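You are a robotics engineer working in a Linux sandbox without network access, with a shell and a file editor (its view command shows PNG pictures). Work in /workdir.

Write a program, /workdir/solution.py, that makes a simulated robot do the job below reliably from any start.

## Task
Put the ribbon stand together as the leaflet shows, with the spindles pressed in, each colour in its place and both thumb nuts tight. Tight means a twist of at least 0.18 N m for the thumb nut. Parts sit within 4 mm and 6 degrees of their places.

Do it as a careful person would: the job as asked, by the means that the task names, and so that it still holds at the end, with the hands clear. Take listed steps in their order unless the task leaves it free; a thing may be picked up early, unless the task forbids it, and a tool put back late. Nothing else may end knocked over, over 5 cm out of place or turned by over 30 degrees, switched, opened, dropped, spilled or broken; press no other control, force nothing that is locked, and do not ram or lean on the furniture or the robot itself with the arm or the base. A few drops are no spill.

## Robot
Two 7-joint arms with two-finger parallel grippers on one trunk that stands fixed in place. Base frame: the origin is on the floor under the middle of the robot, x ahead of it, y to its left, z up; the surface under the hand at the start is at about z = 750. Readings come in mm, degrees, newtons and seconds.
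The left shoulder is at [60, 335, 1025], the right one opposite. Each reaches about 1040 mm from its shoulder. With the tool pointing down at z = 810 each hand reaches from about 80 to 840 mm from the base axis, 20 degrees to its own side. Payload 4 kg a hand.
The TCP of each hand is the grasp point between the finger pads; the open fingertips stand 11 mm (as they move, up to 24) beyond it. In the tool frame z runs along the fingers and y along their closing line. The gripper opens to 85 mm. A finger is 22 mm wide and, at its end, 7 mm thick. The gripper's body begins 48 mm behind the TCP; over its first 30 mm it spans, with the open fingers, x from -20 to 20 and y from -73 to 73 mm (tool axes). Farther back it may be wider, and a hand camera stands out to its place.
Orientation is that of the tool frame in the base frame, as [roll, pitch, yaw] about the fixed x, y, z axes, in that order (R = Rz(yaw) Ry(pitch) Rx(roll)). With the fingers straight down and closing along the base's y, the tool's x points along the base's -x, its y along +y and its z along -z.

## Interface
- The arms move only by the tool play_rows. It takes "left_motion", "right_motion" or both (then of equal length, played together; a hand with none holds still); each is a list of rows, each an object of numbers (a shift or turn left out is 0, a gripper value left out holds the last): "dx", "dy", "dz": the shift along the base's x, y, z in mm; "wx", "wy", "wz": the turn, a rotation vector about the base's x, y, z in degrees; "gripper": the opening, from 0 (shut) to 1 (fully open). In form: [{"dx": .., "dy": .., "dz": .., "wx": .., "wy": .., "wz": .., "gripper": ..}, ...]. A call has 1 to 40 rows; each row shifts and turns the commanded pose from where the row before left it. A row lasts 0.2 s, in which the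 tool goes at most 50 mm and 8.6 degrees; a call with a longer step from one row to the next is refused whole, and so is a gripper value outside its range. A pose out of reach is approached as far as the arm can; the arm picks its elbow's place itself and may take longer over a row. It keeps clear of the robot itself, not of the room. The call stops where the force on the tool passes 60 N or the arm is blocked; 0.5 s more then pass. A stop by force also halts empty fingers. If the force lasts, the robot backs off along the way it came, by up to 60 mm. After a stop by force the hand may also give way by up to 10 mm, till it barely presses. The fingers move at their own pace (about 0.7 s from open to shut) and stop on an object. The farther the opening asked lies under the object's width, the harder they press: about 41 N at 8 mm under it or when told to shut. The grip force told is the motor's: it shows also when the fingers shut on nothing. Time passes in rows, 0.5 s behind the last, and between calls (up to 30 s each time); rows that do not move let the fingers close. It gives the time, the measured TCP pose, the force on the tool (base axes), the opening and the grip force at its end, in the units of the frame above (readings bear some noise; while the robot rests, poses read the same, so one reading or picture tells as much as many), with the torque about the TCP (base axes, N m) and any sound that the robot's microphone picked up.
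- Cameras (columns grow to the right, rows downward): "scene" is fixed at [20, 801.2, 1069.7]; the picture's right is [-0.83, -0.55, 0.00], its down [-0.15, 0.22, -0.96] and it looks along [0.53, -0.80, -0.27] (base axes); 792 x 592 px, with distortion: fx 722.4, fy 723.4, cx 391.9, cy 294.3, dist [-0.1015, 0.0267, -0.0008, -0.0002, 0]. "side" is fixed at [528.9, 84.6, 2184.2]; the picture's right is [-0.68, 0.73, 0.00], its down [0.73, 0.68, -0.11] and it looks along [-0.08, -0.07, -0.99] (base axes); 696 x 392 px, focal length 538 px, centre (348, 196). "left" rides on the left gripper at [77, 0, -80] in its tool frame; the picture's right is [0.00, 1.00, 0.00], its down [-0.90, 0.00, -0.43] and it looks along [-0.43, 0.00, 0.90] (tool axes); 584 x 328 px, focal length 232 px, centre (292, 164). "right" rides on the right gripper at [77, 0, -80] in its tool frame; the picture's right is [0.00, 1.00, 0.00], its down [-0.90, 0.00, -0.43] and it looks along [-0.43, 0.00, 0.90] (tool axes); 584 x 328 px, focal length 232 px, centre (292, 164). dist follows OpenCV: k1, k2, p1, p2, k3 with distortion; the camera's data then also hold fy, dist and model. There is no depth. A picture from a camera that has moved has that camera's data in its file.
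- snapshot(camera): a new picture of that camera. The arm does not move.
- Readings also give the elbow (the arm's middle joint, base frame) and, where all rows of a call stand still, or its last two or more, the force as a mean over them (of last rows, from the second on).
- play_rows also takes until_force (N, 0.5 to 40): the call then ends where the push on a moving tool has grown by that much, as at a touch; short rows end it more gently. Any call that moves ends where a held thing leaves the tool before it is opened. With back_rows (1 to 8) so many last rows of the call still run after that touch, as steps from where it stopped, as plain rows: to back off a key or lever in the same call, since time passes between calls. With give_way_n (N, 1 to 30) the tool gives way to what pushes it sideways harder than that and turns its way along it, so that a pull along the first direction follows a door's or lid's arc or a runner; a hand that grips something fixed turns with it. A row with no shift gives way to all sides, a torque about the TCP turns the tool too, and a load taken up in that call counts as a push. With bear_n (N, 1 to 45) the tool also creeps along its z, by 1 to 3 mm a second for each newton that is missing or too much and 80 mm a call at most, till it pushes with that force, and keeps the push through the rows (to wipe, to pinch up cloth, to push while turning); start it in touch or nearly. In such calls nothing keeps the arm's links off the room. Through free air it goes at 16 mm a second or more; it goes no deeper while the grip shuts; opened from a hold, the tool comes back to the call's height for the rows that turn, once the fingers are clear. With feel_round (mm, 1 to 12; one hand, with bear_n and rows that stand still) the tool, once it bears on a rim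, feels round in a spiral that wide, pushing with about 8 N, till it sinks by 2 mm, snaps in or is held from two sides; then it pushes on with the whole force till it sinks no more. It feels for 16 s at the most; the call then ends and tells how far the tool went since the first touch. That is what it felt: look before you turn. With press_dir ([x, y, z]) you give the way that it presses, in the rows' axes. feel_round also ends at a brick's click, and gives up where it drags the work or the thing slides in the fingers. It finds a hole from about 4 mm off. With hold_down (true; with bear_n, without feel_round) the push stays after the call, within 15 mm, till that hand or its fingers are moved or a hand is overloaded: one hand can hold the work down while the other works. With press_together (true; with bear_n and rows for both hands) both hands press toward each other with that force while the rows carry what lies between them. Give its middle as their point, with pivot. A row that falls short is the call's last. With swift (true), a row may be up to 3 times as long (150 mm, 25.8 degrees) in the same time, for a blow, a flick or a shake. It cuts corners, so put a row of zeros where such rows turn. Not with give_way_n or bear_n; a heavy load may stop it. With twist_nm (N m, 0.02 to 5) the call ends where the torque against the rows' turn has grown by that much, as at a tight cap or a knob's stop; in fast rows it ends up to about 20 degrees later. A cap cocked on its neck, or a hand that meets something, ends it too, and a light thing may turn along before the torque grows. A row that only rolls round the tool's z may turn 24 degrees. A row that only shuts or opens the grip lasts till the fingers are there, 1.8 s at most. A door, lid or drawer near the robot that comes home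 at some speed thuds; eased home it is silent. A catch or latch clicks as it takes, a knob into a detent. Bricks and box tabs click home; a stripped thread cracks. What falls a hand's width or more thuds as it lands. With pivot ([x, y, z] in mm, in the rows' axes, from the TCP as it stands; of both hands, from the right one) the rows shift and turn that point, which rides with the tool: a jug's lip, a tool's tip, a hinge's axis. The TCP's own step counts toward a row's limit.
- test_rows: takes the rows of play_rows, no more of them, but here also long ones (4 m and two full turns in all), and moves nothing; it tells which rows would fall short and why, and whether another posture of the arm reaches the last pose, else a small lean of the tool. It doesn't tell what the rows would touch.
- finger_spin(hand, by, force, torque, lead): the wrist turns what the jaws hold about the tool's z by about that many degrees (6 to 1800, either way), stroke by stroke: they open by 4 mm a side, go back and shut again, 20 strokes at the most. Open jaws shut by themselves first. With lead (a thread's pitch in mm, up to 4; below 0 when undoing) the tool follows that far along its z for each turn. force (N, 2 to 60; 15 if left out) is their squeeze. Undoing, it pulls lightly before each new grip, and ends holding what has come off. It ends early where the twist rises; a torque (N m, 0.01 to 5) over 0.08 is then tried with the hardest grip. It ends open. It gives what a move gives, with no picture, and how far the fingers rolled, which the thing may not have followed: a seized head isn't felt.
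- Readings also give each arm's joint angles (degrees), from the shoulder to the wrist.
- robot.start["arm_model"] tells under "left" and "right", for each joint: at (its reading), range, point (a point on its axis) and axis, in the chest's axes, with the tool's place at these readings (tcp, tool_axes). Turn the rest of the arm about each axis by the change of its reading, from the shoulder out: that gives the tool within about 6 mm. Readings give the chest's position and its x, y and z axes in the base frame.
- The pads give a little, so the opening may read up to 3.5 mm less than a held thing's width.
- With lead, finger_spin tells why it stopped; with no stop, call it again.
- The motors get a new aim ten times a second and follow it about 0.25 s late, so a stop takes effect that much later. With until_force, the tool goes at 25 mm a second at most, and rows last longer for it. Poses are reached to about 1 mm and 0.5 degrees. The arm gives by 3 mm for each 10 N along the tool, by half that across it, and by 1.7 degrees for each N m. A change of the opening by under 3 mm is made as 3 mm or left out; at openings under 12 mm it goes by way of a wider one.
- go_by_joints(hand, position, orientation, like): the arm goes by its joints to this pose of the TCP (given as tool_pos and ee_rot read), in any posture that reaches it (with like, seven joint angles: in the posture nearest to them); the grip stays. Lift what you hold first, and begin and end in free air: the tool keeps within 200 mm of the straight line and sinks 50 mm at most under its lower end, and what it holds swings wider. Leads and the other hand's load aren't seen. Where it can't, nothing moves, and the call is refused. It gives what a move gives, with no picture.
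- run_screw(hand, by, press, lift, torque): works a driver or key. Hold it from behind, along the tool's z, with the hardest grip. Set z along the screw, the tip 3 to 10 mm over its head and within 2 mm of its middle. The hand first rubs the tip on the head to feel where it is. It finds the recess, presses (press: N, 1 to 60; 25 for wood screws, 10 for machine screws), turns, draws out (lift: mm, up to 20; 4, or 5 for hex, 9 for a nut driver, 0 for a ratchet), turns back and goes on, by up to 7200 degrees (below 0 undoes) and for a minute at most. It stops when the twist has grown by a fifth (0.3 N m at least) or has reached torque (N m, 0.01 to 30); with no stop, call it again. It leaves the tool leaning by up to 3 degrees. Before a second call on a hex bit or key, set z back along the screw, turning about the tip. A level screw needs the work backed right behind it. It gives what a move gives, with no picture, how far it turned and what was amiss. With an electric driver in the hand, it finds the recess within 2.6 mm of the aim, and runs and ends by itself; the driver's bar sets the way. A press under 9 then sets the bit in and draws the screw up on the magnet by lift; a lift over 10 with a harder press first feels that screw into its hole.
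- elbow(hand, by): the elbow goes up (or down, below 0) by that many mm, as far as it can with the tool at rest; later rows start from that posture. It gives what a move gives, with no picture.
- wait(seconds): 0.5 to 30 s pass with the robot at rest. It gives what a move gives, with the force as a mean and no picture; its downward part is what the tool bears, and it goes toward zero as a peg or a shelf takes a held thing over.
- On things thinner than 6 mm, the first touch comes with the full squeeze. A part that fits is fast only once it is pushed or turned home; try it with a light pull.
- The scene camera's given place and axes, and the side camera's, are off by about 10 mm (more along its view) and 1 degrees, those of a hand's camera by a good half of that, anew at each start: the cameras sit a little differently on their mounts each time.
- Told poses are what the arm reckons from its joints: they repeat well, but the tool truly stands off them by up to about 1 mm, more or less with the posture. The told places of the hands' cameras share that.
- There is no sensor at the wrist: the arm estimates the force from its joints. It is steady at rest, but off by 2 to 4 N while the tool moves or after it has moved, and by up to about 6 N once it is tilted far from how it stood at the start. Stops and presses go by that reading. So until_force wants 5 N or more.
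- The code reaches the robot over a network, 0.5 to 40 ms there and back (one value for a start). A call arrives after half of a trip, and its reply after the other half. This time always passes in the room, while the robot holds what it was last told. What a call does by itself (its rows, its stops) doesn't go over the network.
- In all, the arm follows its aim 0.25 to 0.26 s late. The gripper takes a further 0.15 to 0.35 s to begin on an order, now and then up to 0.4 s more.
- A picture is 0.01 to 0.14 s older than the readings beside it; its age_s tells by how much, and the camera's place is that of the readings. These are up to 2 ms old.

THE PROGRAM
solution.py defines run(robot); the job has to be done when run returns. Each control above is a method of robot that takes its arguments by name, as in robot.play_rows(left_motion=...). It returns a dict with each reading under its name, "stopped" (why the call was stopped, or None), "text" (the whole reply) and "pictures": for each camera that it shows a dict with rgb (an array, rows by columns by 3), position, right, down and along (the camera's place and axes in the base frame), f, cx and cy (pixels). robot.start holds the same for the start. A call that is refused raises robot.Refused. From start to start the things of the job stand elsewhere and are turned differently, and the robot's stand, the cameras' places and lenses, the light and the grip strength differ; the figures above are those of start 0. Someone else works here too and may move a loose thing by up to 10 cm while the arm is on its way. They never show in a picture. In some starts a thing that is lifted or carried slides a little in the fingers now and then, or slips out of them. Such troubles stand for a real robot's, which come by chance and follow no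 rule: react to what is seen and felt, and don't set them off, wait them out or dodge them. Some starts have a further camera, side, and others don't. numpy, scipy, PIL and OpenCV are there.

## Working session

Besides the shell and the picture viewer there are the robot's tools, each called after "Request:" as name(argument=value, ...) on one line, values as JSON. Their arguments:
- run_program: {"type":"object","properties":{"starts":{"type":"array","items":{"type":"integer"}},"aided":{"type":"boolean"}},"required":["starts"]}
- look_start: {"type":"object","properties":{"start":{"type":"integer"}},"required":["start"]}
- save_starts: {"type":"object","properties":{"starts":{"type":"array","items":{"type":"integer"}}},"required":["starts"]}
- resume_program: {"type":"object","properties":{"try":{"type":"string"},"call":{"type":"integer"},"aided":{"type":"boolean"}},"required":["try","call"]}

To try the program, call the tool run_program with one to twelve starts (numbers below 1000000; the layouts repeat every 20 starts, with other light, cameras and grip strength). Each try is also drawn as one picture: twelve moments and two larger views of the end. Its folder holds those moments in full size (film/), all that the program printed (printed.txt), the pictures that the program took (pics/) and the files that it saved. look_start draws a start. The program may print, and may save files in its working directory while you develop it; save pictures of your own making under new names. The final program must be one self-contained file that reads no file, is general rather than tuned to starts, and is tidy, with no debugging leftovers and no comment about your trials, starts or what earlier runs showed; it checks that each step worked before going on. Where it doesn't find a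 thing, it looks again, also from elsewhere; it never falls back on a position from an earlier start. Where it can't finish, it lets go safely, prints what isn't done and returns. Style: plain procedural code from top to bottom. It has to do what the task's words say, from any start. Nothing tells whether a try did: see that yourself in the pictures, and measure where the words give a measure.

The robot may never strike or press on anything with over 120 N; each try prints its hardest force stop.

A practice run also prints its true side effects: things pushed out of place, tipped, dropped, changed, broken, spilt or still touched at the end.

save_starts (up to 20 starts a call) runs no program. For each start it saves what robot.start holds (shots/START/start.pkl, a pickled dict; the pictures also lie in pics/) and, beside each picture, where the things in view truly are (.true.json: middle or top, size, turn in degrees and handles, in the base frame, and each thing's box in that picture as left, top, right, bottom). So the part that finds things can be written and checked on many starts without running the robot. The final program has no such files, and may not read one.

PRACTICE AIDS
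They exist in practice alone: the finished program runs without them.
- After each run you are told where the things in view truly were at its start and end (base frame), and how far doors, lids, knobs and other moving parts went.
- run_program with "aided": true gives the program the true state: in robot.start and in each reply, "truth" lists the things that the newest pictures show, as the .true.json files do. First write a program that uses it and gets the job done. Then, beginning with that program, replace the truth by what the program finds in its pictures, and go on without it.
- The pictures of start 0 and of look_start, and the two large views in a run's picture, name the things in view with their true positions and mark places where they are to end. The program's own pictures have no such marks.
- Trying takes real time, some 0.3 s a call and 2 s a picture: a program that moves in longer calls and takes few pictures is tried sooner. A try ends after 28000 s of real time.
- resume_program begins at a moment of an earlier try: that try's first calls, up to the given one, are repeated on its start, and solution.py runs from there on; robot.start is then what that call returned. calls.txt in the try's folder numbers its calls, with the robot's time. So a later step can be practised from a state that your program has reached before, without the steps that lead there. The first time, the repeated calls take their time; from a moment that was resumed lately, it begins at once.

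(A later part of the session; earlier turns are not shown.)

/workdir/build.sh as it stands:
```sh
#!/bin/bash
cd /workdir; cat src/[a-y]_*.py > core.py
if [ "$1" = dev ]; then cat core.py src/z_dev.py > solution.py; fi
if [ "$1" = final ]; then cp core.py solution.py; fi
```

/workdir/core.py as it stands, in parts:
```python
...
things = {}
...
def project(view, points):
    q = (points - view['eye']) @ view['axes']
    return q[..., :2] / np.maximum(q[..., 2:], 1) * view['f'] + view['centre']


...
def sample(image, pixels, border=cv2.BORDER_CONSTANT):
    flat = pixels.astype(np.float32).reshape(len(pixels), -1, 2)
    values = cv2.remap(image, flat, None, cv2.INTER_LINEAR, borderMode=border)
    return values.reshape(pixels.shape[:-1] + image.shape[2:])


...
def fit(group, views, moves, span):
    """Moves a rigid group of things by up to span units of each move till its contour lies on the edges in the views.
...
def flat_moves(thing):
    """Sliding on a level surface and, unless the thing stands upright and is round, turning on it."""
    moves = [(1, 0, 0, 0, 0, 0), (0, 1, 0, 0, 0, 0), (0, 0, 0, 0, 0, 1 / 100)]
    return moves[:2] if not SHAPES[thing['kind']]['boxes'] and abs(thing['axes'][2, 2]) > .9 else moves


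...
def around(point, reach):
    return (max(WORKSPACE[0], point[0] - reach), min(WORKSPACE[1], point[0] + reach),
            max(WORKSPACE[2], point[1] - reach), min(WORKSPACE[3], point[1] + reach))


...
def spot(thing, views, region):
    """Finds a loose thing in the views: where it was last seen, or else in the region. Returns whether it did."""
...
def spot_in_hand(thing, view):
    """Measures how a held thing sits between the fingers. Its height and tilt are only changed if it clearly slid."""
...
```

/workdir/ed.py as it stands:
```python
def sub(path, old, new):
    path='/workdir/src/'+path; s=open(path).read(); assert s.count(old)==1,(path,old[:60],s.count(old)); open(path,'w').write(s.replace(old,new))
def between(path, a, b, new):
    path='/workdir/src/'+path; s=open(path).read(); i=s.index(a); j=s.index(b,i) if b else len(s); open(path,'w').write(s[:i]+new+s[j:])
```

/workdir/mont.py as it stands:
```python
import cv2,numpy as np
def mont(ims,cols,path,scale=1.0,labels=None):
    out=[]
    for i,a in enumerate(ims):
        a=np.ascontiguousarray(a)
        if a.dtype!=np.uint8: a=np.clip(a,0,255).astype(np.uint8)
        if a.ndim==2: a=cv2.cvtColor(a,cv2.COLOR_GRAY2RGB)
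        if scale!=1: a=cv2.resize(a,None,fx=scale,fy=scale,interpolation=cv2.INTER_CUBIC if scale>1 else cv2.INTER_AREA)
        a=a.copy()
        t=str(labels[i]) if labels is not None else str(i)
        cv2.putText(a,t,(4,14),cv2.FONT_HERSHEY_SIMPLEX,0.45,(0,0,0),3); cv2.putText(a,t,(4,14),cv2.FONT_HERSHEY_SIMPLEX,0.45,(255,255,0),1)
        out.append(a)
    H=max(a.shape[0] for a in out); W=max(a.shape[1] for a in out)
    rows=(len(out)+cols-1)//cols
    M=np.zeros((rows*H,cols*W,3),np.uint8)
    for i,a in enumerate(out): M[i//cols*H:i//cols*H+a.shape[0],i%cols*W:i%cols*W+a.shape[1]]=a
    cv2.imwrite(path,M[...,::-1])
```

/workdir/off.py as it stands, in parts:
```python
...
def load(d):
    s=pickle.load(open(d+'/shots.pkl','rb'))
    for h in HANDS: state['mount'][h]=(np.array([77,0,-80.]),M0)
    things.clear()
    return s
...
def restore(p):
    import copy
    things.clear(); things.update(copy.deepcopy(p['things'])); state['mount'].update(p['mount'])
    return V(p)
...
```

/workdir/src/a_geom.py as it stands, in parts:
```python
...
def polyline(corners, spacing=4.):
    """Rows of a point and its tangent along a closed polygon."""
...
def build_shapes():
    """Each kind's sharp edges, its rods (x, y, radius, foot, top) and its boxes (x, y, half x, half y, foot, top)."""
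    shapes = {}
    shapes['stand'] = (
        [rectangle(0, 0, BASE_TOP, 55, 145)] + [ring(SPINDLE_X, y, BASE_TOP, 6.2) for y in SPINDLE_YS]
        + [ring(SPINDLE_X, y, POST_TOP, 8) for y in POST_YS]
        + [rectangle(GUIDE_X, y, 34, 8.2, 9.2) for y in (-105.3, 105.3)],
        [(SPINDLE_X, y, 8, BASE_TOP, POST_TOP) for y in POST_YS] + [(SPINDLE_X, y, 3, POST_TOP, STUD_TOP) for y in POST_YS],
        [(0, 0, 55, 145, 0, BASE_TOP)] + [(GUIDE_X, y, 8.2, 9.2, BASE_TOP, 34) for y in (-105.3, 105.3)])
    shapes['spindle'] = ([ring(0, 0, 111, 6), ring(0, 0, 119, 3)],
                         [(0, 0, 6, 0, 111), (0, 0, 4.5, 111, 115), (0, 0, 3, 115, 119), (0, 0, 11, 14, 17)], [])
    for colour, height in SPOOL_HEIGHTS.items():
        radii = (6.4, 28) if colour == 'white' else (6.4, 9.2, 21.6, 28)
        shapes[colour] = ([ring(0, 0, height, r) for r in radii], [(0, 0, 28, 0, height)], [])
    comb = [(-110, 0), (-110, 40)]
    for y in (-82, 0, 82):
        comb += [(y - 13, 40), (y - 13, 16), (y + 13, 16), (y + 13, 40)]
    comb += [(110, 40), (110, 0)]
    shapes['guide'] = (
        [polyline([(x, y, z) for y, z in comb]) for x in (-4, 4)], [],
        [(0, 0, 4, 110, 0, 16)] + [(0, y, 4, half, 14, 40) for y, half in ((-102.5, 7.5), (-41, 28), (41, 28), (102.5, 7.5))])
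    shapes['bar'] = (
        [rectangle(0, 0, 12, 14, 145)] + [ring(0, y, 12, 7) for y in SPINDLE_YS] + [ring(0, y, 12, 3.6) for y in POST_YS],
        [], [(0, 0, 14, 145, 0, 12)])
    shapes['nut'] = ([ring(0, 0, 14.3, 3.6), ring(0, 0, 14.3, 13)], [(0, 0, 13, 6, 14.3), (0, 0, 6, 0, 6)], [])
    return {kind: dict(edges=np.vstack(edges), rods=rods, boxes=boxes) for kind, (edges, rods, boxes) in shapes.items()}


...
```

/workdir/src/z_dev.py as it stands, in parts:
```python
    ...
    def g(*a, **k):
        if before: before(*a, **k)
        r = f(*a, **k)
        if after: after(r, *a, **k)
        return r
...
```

View /workdir/v/m.png

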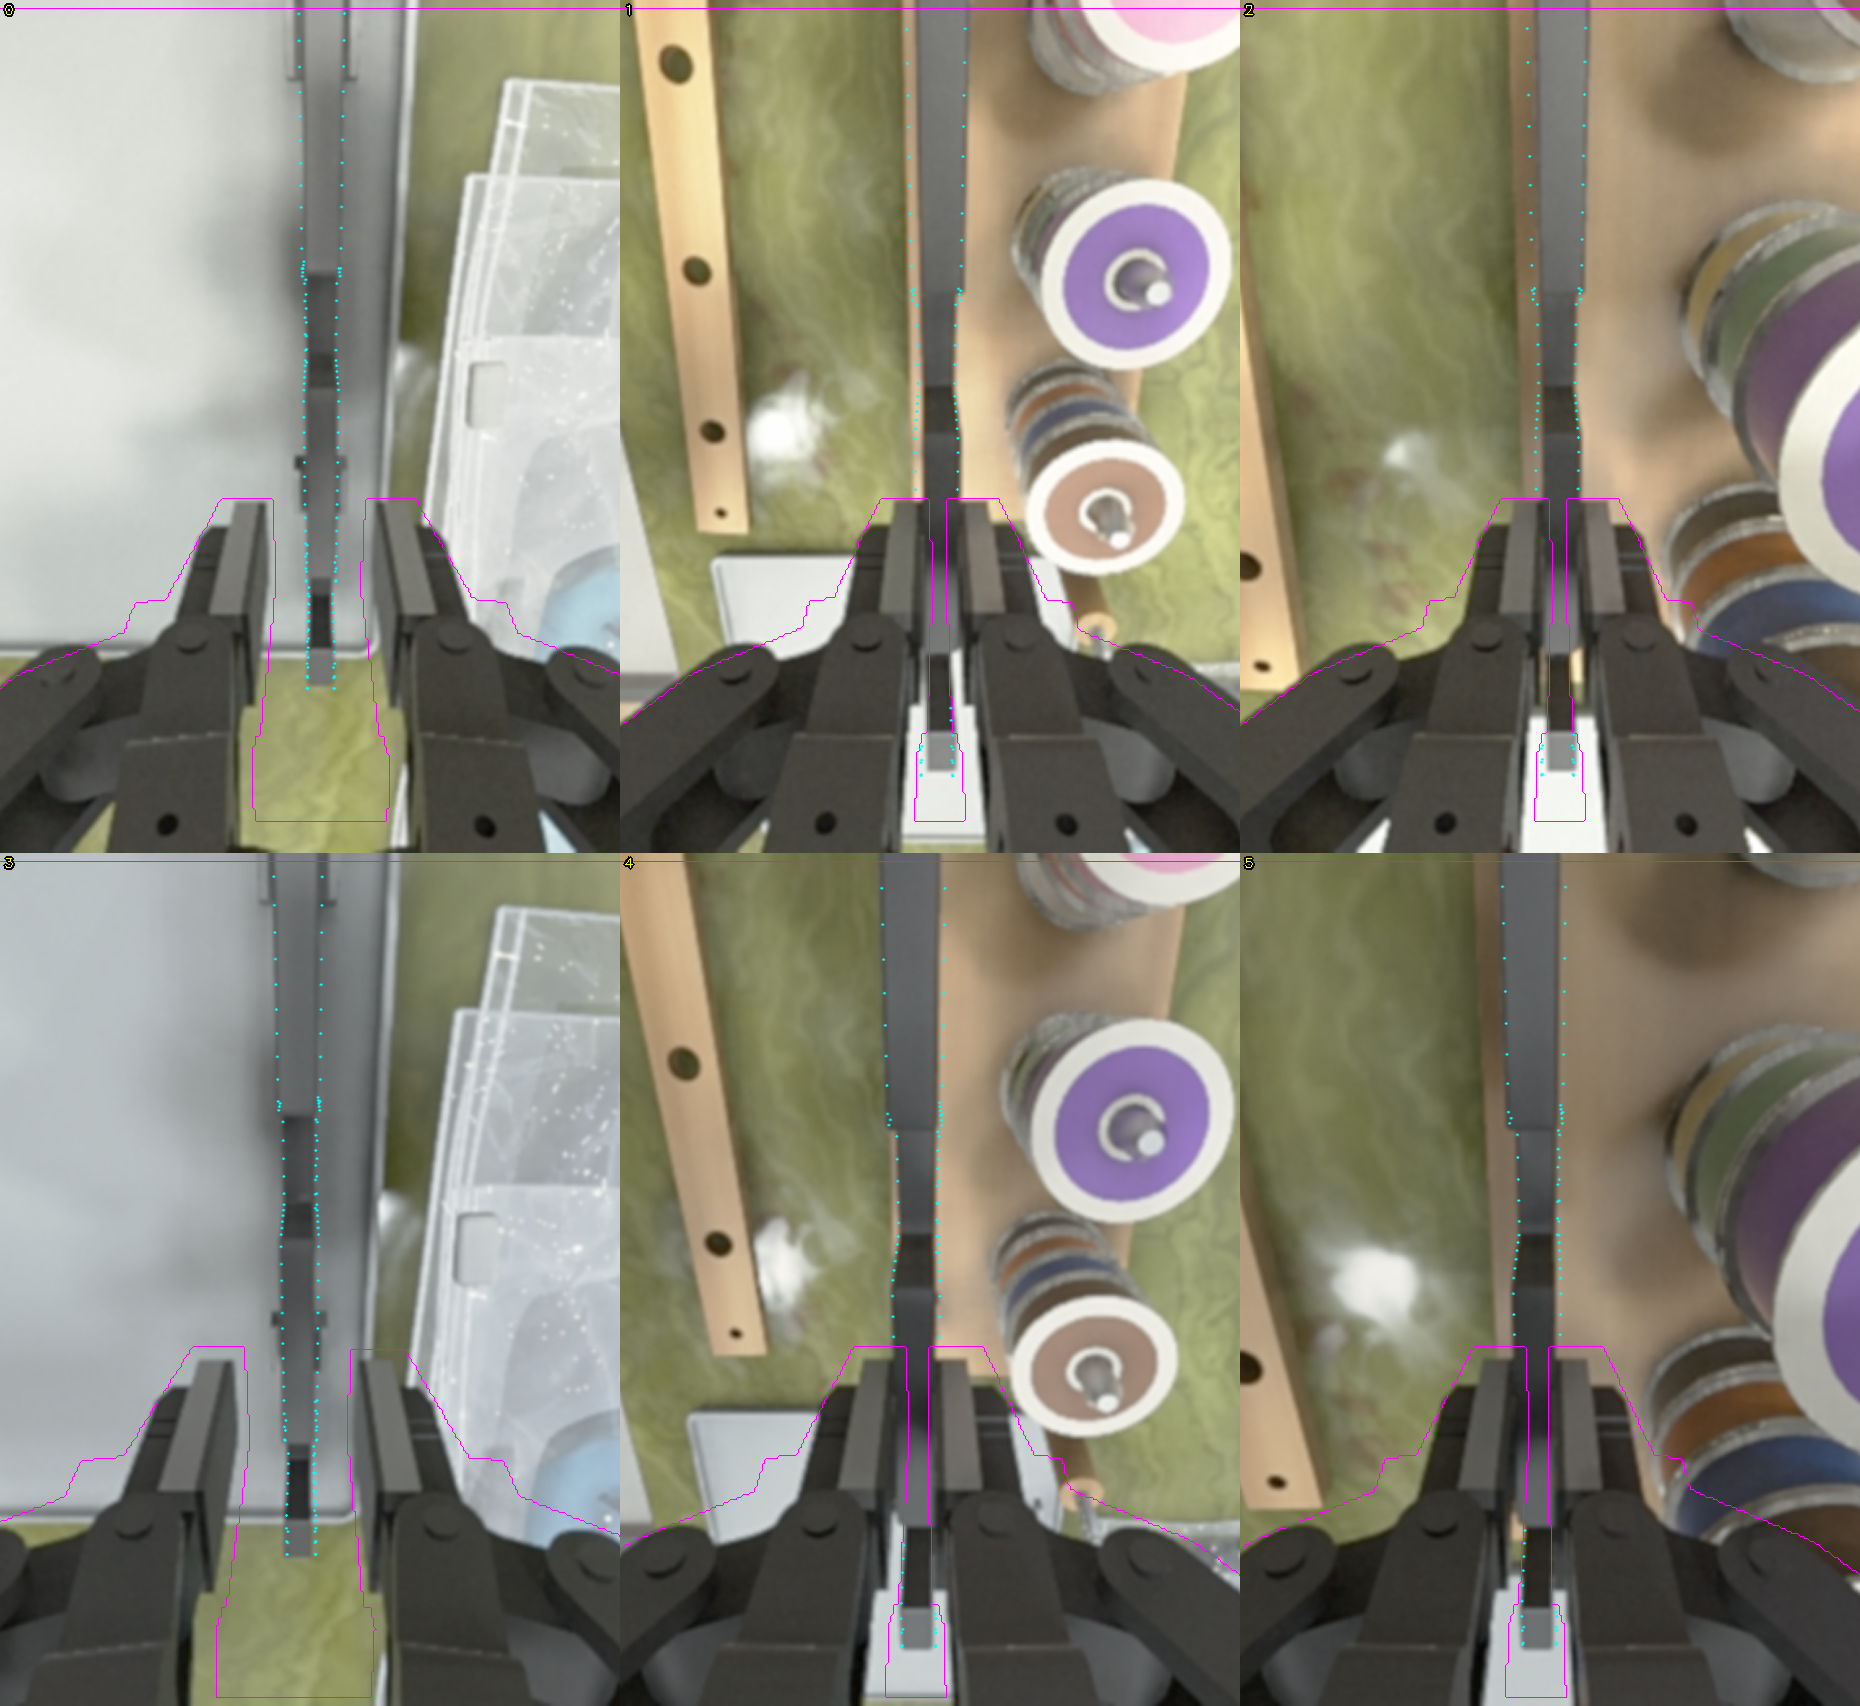

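```bash
cd /workdir && cat > t39.py <<'E'
from off import *
from scipy.signal import find_peaks
from scipy.ndimage import gaussian_filter1d
for d in ('runs/015_start66','runs/015_start68','runs/015_start69','runs/015_start71','runs/014_start40'):
    s=load(d)
    idx=[i for i,p in enumerate(s) if p['things']['brown']['state']=='placed' and p['things']['guide']['state']=='loose' and p['tag'] in('take',)]
    for i in idx[:2]:
        v=restore(s[i]); g=things['guide']; fit([g],[v],flat_moves(g),2)
        t=[t for t in s[i]['truth'] if 'guide' in t['name']][0]; g['at'][1]=t['centre'][1]
        ys=np.arange(-125,125,.25); P=np.stack([g['at']+np.c_[0*ys+x,ys,40+0*ys] for x in (-2,0,2)],1)
        I=gaussian_filter1d(np.log(sample(v['rgb'],project(v,P)).mean((1,2))+5),2); G=np.abs(np.gradient(I))
        pk=find_peaks(G,height=.004)[0]; e=v['eye']-g['at']
        print(d[-2:],i,'eye',e.round(),'top y',ys[pk].tolist()); print('      as floor16',np.round(e[1]+(ys[pk]-e[1])*(e[2]-16)/(e[2]-40),1).tolist())
E
python t39.py
```

```text
66 63 eye [  0.  76. 256.] top y [-110.0, -105.5, -98.75, -94.25, -91.0, -88.25, -85.25, -78.75, -69.0, -13.0, -4.25, 0.75, 11.75, 13.5, 42.75, 45.75, 67.5, 69.75, 73.5, 77.5, 92.0, 94.25, 109.0, 111.75]
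      as floor16 [-130.7, -125.7, -118.2, -113.2, -109.6, -106.5, -103.2, -96.0, -85.1, -22.9, -13.2, -7.6, 4.6, 6.5, 39.0, 42.4, 66.5, 69.0, 73.2, 77.6, 93.7, 96.2, 112.6, 115.7]
66 64 eye [  1.  34. 158.] top y [-124.0, -115.0, -111.25, -108.75, -97.0, -94.0, -84.75, -78.25, -73.5, -71.25, -68.5, -58.75, -55.25, -44.0, -40.5, -38.75, -35.25, -31.5, -28.75, -15.75, -13.25, -9.75, -7.75, -5.25, -3.25, -1.5, 5.5, 9.5, 12.25, 48.75, 51.0, 54.25]
      as floor16 [-156.0, -145.2, -140.7, -137.7, -123.5, -119.9, -108.8, -101.0, -95.3, -92.6, -89.3, -77.5, -73.3, -59.8, -55.6, -53.5, -49.3, -44.8, -41.5, -25.8, -22.8, -18.6, -16.2, -13.2, -10.8, -8.7, -0.3, 4.5, 7.9, 51.8, 54.5, 58.4]
68 63 eye [  3.  82. 267.] top y [-112.75, -109.5, -94.0, -86.75, -84.0, -81.75, -78.25, -72.5, -68.25, -12.5, -3.75, 1.5, 13.0, 14.5, 30.5, 37.0, 43.5, 46.25, 49.75, 63.75, 68.5, 71.0, 80.0, 83.25, 90.5, 93.25, 95.0, 108.0, 109.75, 112.25, 118.5]
      as floor16 [-133.3, -129.7, -112.6, -104.6, -101.5, -99.0, -95.2, -88.8, -84.1, -22.5, -12.8, -7.0, 5.7, 7.4, 25.1, 32.3, 39.5, 42.5, 46.4, 61.9, 67.1, 69.9, 79.8, 83.4, 91.4, 94.5, 96.4, 110.8, 112.7, 115.5, 122.4]
68 64 eye [  9.  49. 169.] top y [-109.0, -96.75, -94.25, -91.5, -86.75, -83.25, -80.25, -77.5, -72.5, -68.5, -57.0, -53.75, -51.0, -40.25, -33.0, -30.75, -17.0, -14.75, -12.5, -9.75, -6.0, -3.5, -2.0, 0.25, 5.75, 7.5, 9.5, 14.0, 23.75, 50.75, 52.75, 55.0, 57.25, 59.75, 68.25, 70.0]
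      as floor16 [-138.3, -123.8, -120.8, -117.5, -111.9, -107.7, -104.2, -100.9, -95.0, -90.3, -76.6, -72.8, -69.5, -56.8, -48.2, -45.5, -29.2, -26.5, -23.9, -20.6, -16.2, -13.2, -11.4, -8.8, -2.2, -0.2, 2.2, 7.5, 19.1, 51.1, 53.5, 56.1, 58.8, 61.8, 71.8, 73.9]
69 63 eye [ -2.  81. 270.] top y [-113.25, -108.75, -105.75, -102.75, -99.5, -94.5, -85.75, -82.5, -78.75, -73.25, -68.5, -12.5, -7.25, -4.0, 1.25, 14.25, 35.0, 39.25, 42.0, 45.25, 48.75, 52.25, 61.0, 65.5, 68.25, 70.75, 80.75, 84.5, 88.25, 93.25, 95.0, 107.75, 109.75, 113.5, 119.5]
      as floor16 [-133.5, -128.5, -125.2, -121.9, -118.3, -112.8, -103.1, -99.6, -95.4, -89.3, -84.1, -22.3, -16.5, -12.9, -7.1, 7.3, 30.2, 34.9, 37.9, 41.5, 45.4, 49.2, 58.9, 63.9, 66.9, 69.7, 80.7, 84.8, 89.0, 94.5, 96.4, 110.5, 112.7, 116.9, 123.5]
69 64 eye [ -8.  42. 173.] top y [-115.5, -109.0, -96.5, -93.75, -90.25, -86.0, -83.5, -80.5, -74.0, -68.25, -56.5, -54.75, -50.75, -48.5, -43.5, -37.0, -34.25, -31.75, -28.25, -24.5, -12.75, -9.75, -4.5, 0.0, 6.0, 10.25, 13.5, 15.5, 16.5, 19.75, 22.75, 29.0, 31.75, 34.5, 39.25, 41.25, 44.0, 45.75, 49.25, 51.0, 53.25, 55.75, 58.25, 60.0, 64.5]
      as floor16 [-144.0, -136.4, -121.6, -118.4, -114.2, -109.2, -106.3, -102.7, -95.0, -88.2, -74.4, -72.3, -67.6, -64.9, -59.0, -51.4, -48.1, -45.2, -41.0, -36.6, -22.7, -19.2, -13.0, -7.7, -0.6, 4.4, 8.3, 10.6, 11.8, 15.7, 19.2, 26.6, 29.8, 33.1, 38.7, 41.0, 44.3, 46.3, 50.5, 52.5, 55.2, 58.2, 61.1, 63.2, 68.5]
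71 63 eye [ -1.  39. 271.] top y [-119.5, -116.75, -111.5, -109.75, -106.75, -94.5, -91.5, -88.25, -82.25, -77.0, -71.25, -67.5, -13.25, -11.0, -8.0, -3.0, 8.25, 12.5, 14.25, 54.0, 62.25, 67.5, 68.75, 79.75, 83.25, 84.75, 89.0, 91.0, 92.0, 94.75, 107.25, 109.25, 112.75, 116.0]
      as floor16 [-136.0, -132.9, -127.1, -125.2, -121.9, -108.4, -105.1, -101.5, -94.8, -89.0, -82.7, -78.6, -18.7, -16.2, -12.9, -7.4, 5.1, 9.8, 11.7, 55.6, 64.7, 70.5, 71.8, 84.0, 87.9, 89.5, 94.2, 96.4, 97.5, 100.6, 114.3, 116.6, 120.4, 124.0]
71 64 eye [  3.  28. 173.] top y [-121.5, -111.25, -109.25, -106.75, -96.25, -94.5, -92.25, -89.0, -87.0, -85.25, -80.75, -76.25, -73.0, -70.75, -59.75, -57.75, -42.0, -37.25, -33.75, -30.75, -27.25, -25.25, -21.75, -17.25, -13.25, -9.75, -6.5, -4.25, -0.25, 3.25, 6.75, 13.25, 35.75, 39.25, 42.25, 46.25, 64.0, 67.25, 68.5, 73.0]
      as floor16 [-148.6, -136.5, -134.1, -131.2, -118.8, -116.7, -114.0, -110.2, -107.8, -105.8, -100.5, -95.1, -91.3, -88.7, -75.7, -73.3, -54.7, -49.1, -45.0, -41.4, -37.3, -34.9, -30.8, -25.5, -20.8, -16.6, -12.8, -10.1, -5.4, -1.3, 2.8, 10.5, 37.1, 41.2, 44.8, 49.5, 70.4, 74.3, 75.7, 81.1]
40 66 eye [  1.  73. 256.] top y [-108.75, -94.0, -78.0, -68.25, -12.25, -4.25, 1.0, 12.0, 14.25, 17.75, 20.75, 28.25, 31.75, 45.5, 68.0, 70.25, 77.75, 88.25, 92.25, 95.0, 109.5, 112.25]
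      as floor16 [-128.9, -112.5, -94.7, -83.9, -21.7, -12.8, -7.0, 5.2, 7.7, 11.6, 15.0, 23.3, 27.2, 42.5, 67.5, 70.0, 78.3, 90.0, 94.4, 97.5, 113.6, 116.6]
40 67 eye [ -5.  31. 158.] top y [-111.0, -107.75, -96.75, -93.25, -90.0, -86.75, -82.0, -73.5, -68.0, -57.75, -53.75, -31.75, -29.5, -15.25, -12.25, -8.75, -5.25, -2.25, 1.75, 4.5, 7.25, 10.5, 13.5, 42.75, 48.25, 50.0, 52.25]
      as floor16 [-139.9, -136.0, -122.8, -118.5, -114.6, -110.7, -105.0, -94.8, -88.2, -75.8, -71.0, -44.6, -41.9, -24.7, -21.1, -16.9, -12.7, -9.1, -4.3, -0.9, 2.4, 6.3, 9.9, 45.1, 51.7, 53.8, 56.5]
```

```bash
cd /workdir && python - <<'E'
from ed import *
sub('a_geom.py',"[polyline([(x, y, z) for y, z in comb]) for x in (-4, 4)], [],","[polyline([(x, y, z) for y, z in comb]) for x in (-4, 4)] + [[(x, y, z, 1, 0, 0) for y, z in comb for x in np.arange(-2.5, 3)]], [],")
E
./build.sh; cat > t40.py <<'E'
from off import *
for d in sorted(glob.glob('runs/015_*'))+['runs/014_start40','runs/014_start43','runs/014_start51']:
    s=load(d); out=d[-2:]+' '
    idx=[i for i,p in enumerate(s) if p['things']['brown']['state']=='placed' and p['things']['guide']['state']!='placed' and p['tag'] in('take','line_up')]
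    for i in idx[:4]:
        v=restore(s[i]); g=things['guide']; t=[t for t in s[i]['truth'] if 'guide' in t['name']][0]
        if g['state']=='held':
            g['blocked']=False
            # start from a pick-up estimate that is 1 mm off
            e=(g['at']+20*g['axes'][:,2]-t['centre'])@g['axes']; g['at']=g['at']-g['axes'][:,1]*(e[1]-1)
            spot_in_hand(g,v); q=0
        else: spot(g,[v],around(g['at'],200)); q=g['quality']
        e=(g['at']+20*g['axes'][:,2]-t['centre'])@g['axes']
        out+=f" | {e[0]:4.1f} {e[1]:4.1f} {e[2]:4.1f} q{q:.2f} t{np.degrees(np.arccos(min(1,g['axes'][2,2]))):.1f}/{t['tilt']}"
    print(out)
E
python t40.py
```

```text
61  | -0.7  0.6  0.0 q0.66 t0.0/0 | -0.8  1.0  0.0 q0.68 t0.0/0 | -0.8  1.0 -0.8 q0.00 t0.2/0 | -1.1  0.7  0.1 q0.00 t0.2/0
62  |  0.2  0.0  0.0 q0.66 t0.0/0 |  0.3  0.3  0.0 q0.70 t0.0/0 |  0.3 -0.5  0.5 q0.00 t0.2/1 | -0.4 -0.3 -0.5 q0.00 t0.1/1
64  | -0.2 -0.6  0.0 q0.63 t0.0/0 | -0.6 -0.3  0.0 q0.63 t0.0/0 |  0.1  0.3  1.5 q0.00 t0.4/3 | -0.6 -0.7  2.7 q0.00 t0.1/5
65  | -0.5  0.7  0.0 q0.62 t0.0/0 |  0.2  1.4  0.0 q0.63 t0.0/0 |  0.8  3.8  0.0 q0.00 t0.0/1 |  0.7  3.7  0.1 q0.00 t0.0/1
66  | -0.4 -0.2  0.0 q0.64 t0.0/0 | -0.5 -0.1  0.0 q0.66 t0.0/0 | -0.4 -0.4 -0.3 q0.00 t0.2/0 | -0.6 -0.3  0.2 q0.00 t0.3/0
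67  | -0.0  0.8  0.0 q0.76 t0.0/0 | -0.1  1.4  0.0 q0.73 t0.0/0 | -0.2 -1.0  4.5 q0.00 t0.4/5 | -0.5 -1.3  4.7 q0.00 t0.2/5
68  |  0.3  0.1  0.0 q0.74 t0.0/0 | -0.1  0.5  0.0 q0.73 t0.0/0 | -0.4  1.1 -0.1 q0.00 t0.1/0 | -0.2  1.2 -0.1 q0.00 t0.1/0
69  | -0.1  0.5  0.0 q0.68 t0.0/0 |  0.1  0.3  0.0 q0.73 t0.0/0 | -0.6  0.7  0.4 q0.00 t0.1/1 | -0.3  1.0 -0.2 q0.00 t0.1/1
71  | -0.1 -0.2  0.0 q0.77 t0.0/0 |  0.1  0.2  0.0 q0.77 t0.0/0 | -0.6  0.5 -0.2 q0.00 t0.2/0 | -0.1  0.6  0.1 q0.00 t0.2/0
72  | -0.4 -0.4  0.0 q0.69 t0.0/0 | -0.3  0.4  0.0 q0.74 t0.0/0 | -0.7  1.4 -0.1 q0.00 t0.3/0 | -0.0  1.2  0.1 q0.00 t0.3/0
73 
76 
40  | -0.0  0.5  0.0 q0.63 t0.0/0 |  0.0  0.6  0.0 q0.62 t0.0/0 |  0.2  1.5 -0.2 q0.00 t0.4/0 |  0.1 -1.8 -4.2 q0.00 t0.3/0
43  |  0.6 -1.6  0.0 q0.62 t0.0/0 |  1.2 -1.7  0.0 q0.59 t0.0/0 |  2.2 -3.4 -0.2 q0.00 t0.1/1 |  2.3 -2.2  0.0 q0.00 t0.1/2
51  | -0.0 -0.2  0.0 q0.62 t0.0/0 | -0.1  0.4  0.0 q0.68 t0.0/0 |  0.9  1.4  0.1 q0.00 t0.0/1 |  0.4 -1.0 -4.0 q0.00 t0.3/1
```

```bash
cd /workdir && ls && wc -l src/*.py
```

```text
build.sh
cal0.pkl
col.pkl
core.py
ed.py
lg.sh
lib0.py
lib1.py
mont.py
mot.py
off.py
pics
runs
sec.sh
shots
solution.py
src
start0
t1.py
t10.py
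t11.py
t12.py
t13.py
t14.py
t15.py
t16.py
t17.py
t18.py
t19.py
t2.py
t20.py
t21.py
t22.py
t23.py
t24.py
t25.py
t26.py
t27.py
t28.py
t29.py
t3.py
t30.py
t31.py
t32.py
t33.py
t34.py
t35.py
t36.py
t37.py
t38.py
t39.py
t4.py
t40.py
t5.py
t6.py
t7.py
t8.py
t9.py
tr.py
v
vz.py
  121 src/a_geom.py
  262 src/b_vision.py
  199 src/c_find.py
  164 src/d_move.py
  111 src/e_plan.py
  341 src/f_job.py
   68 src/z_dev.py
 1266 total
```

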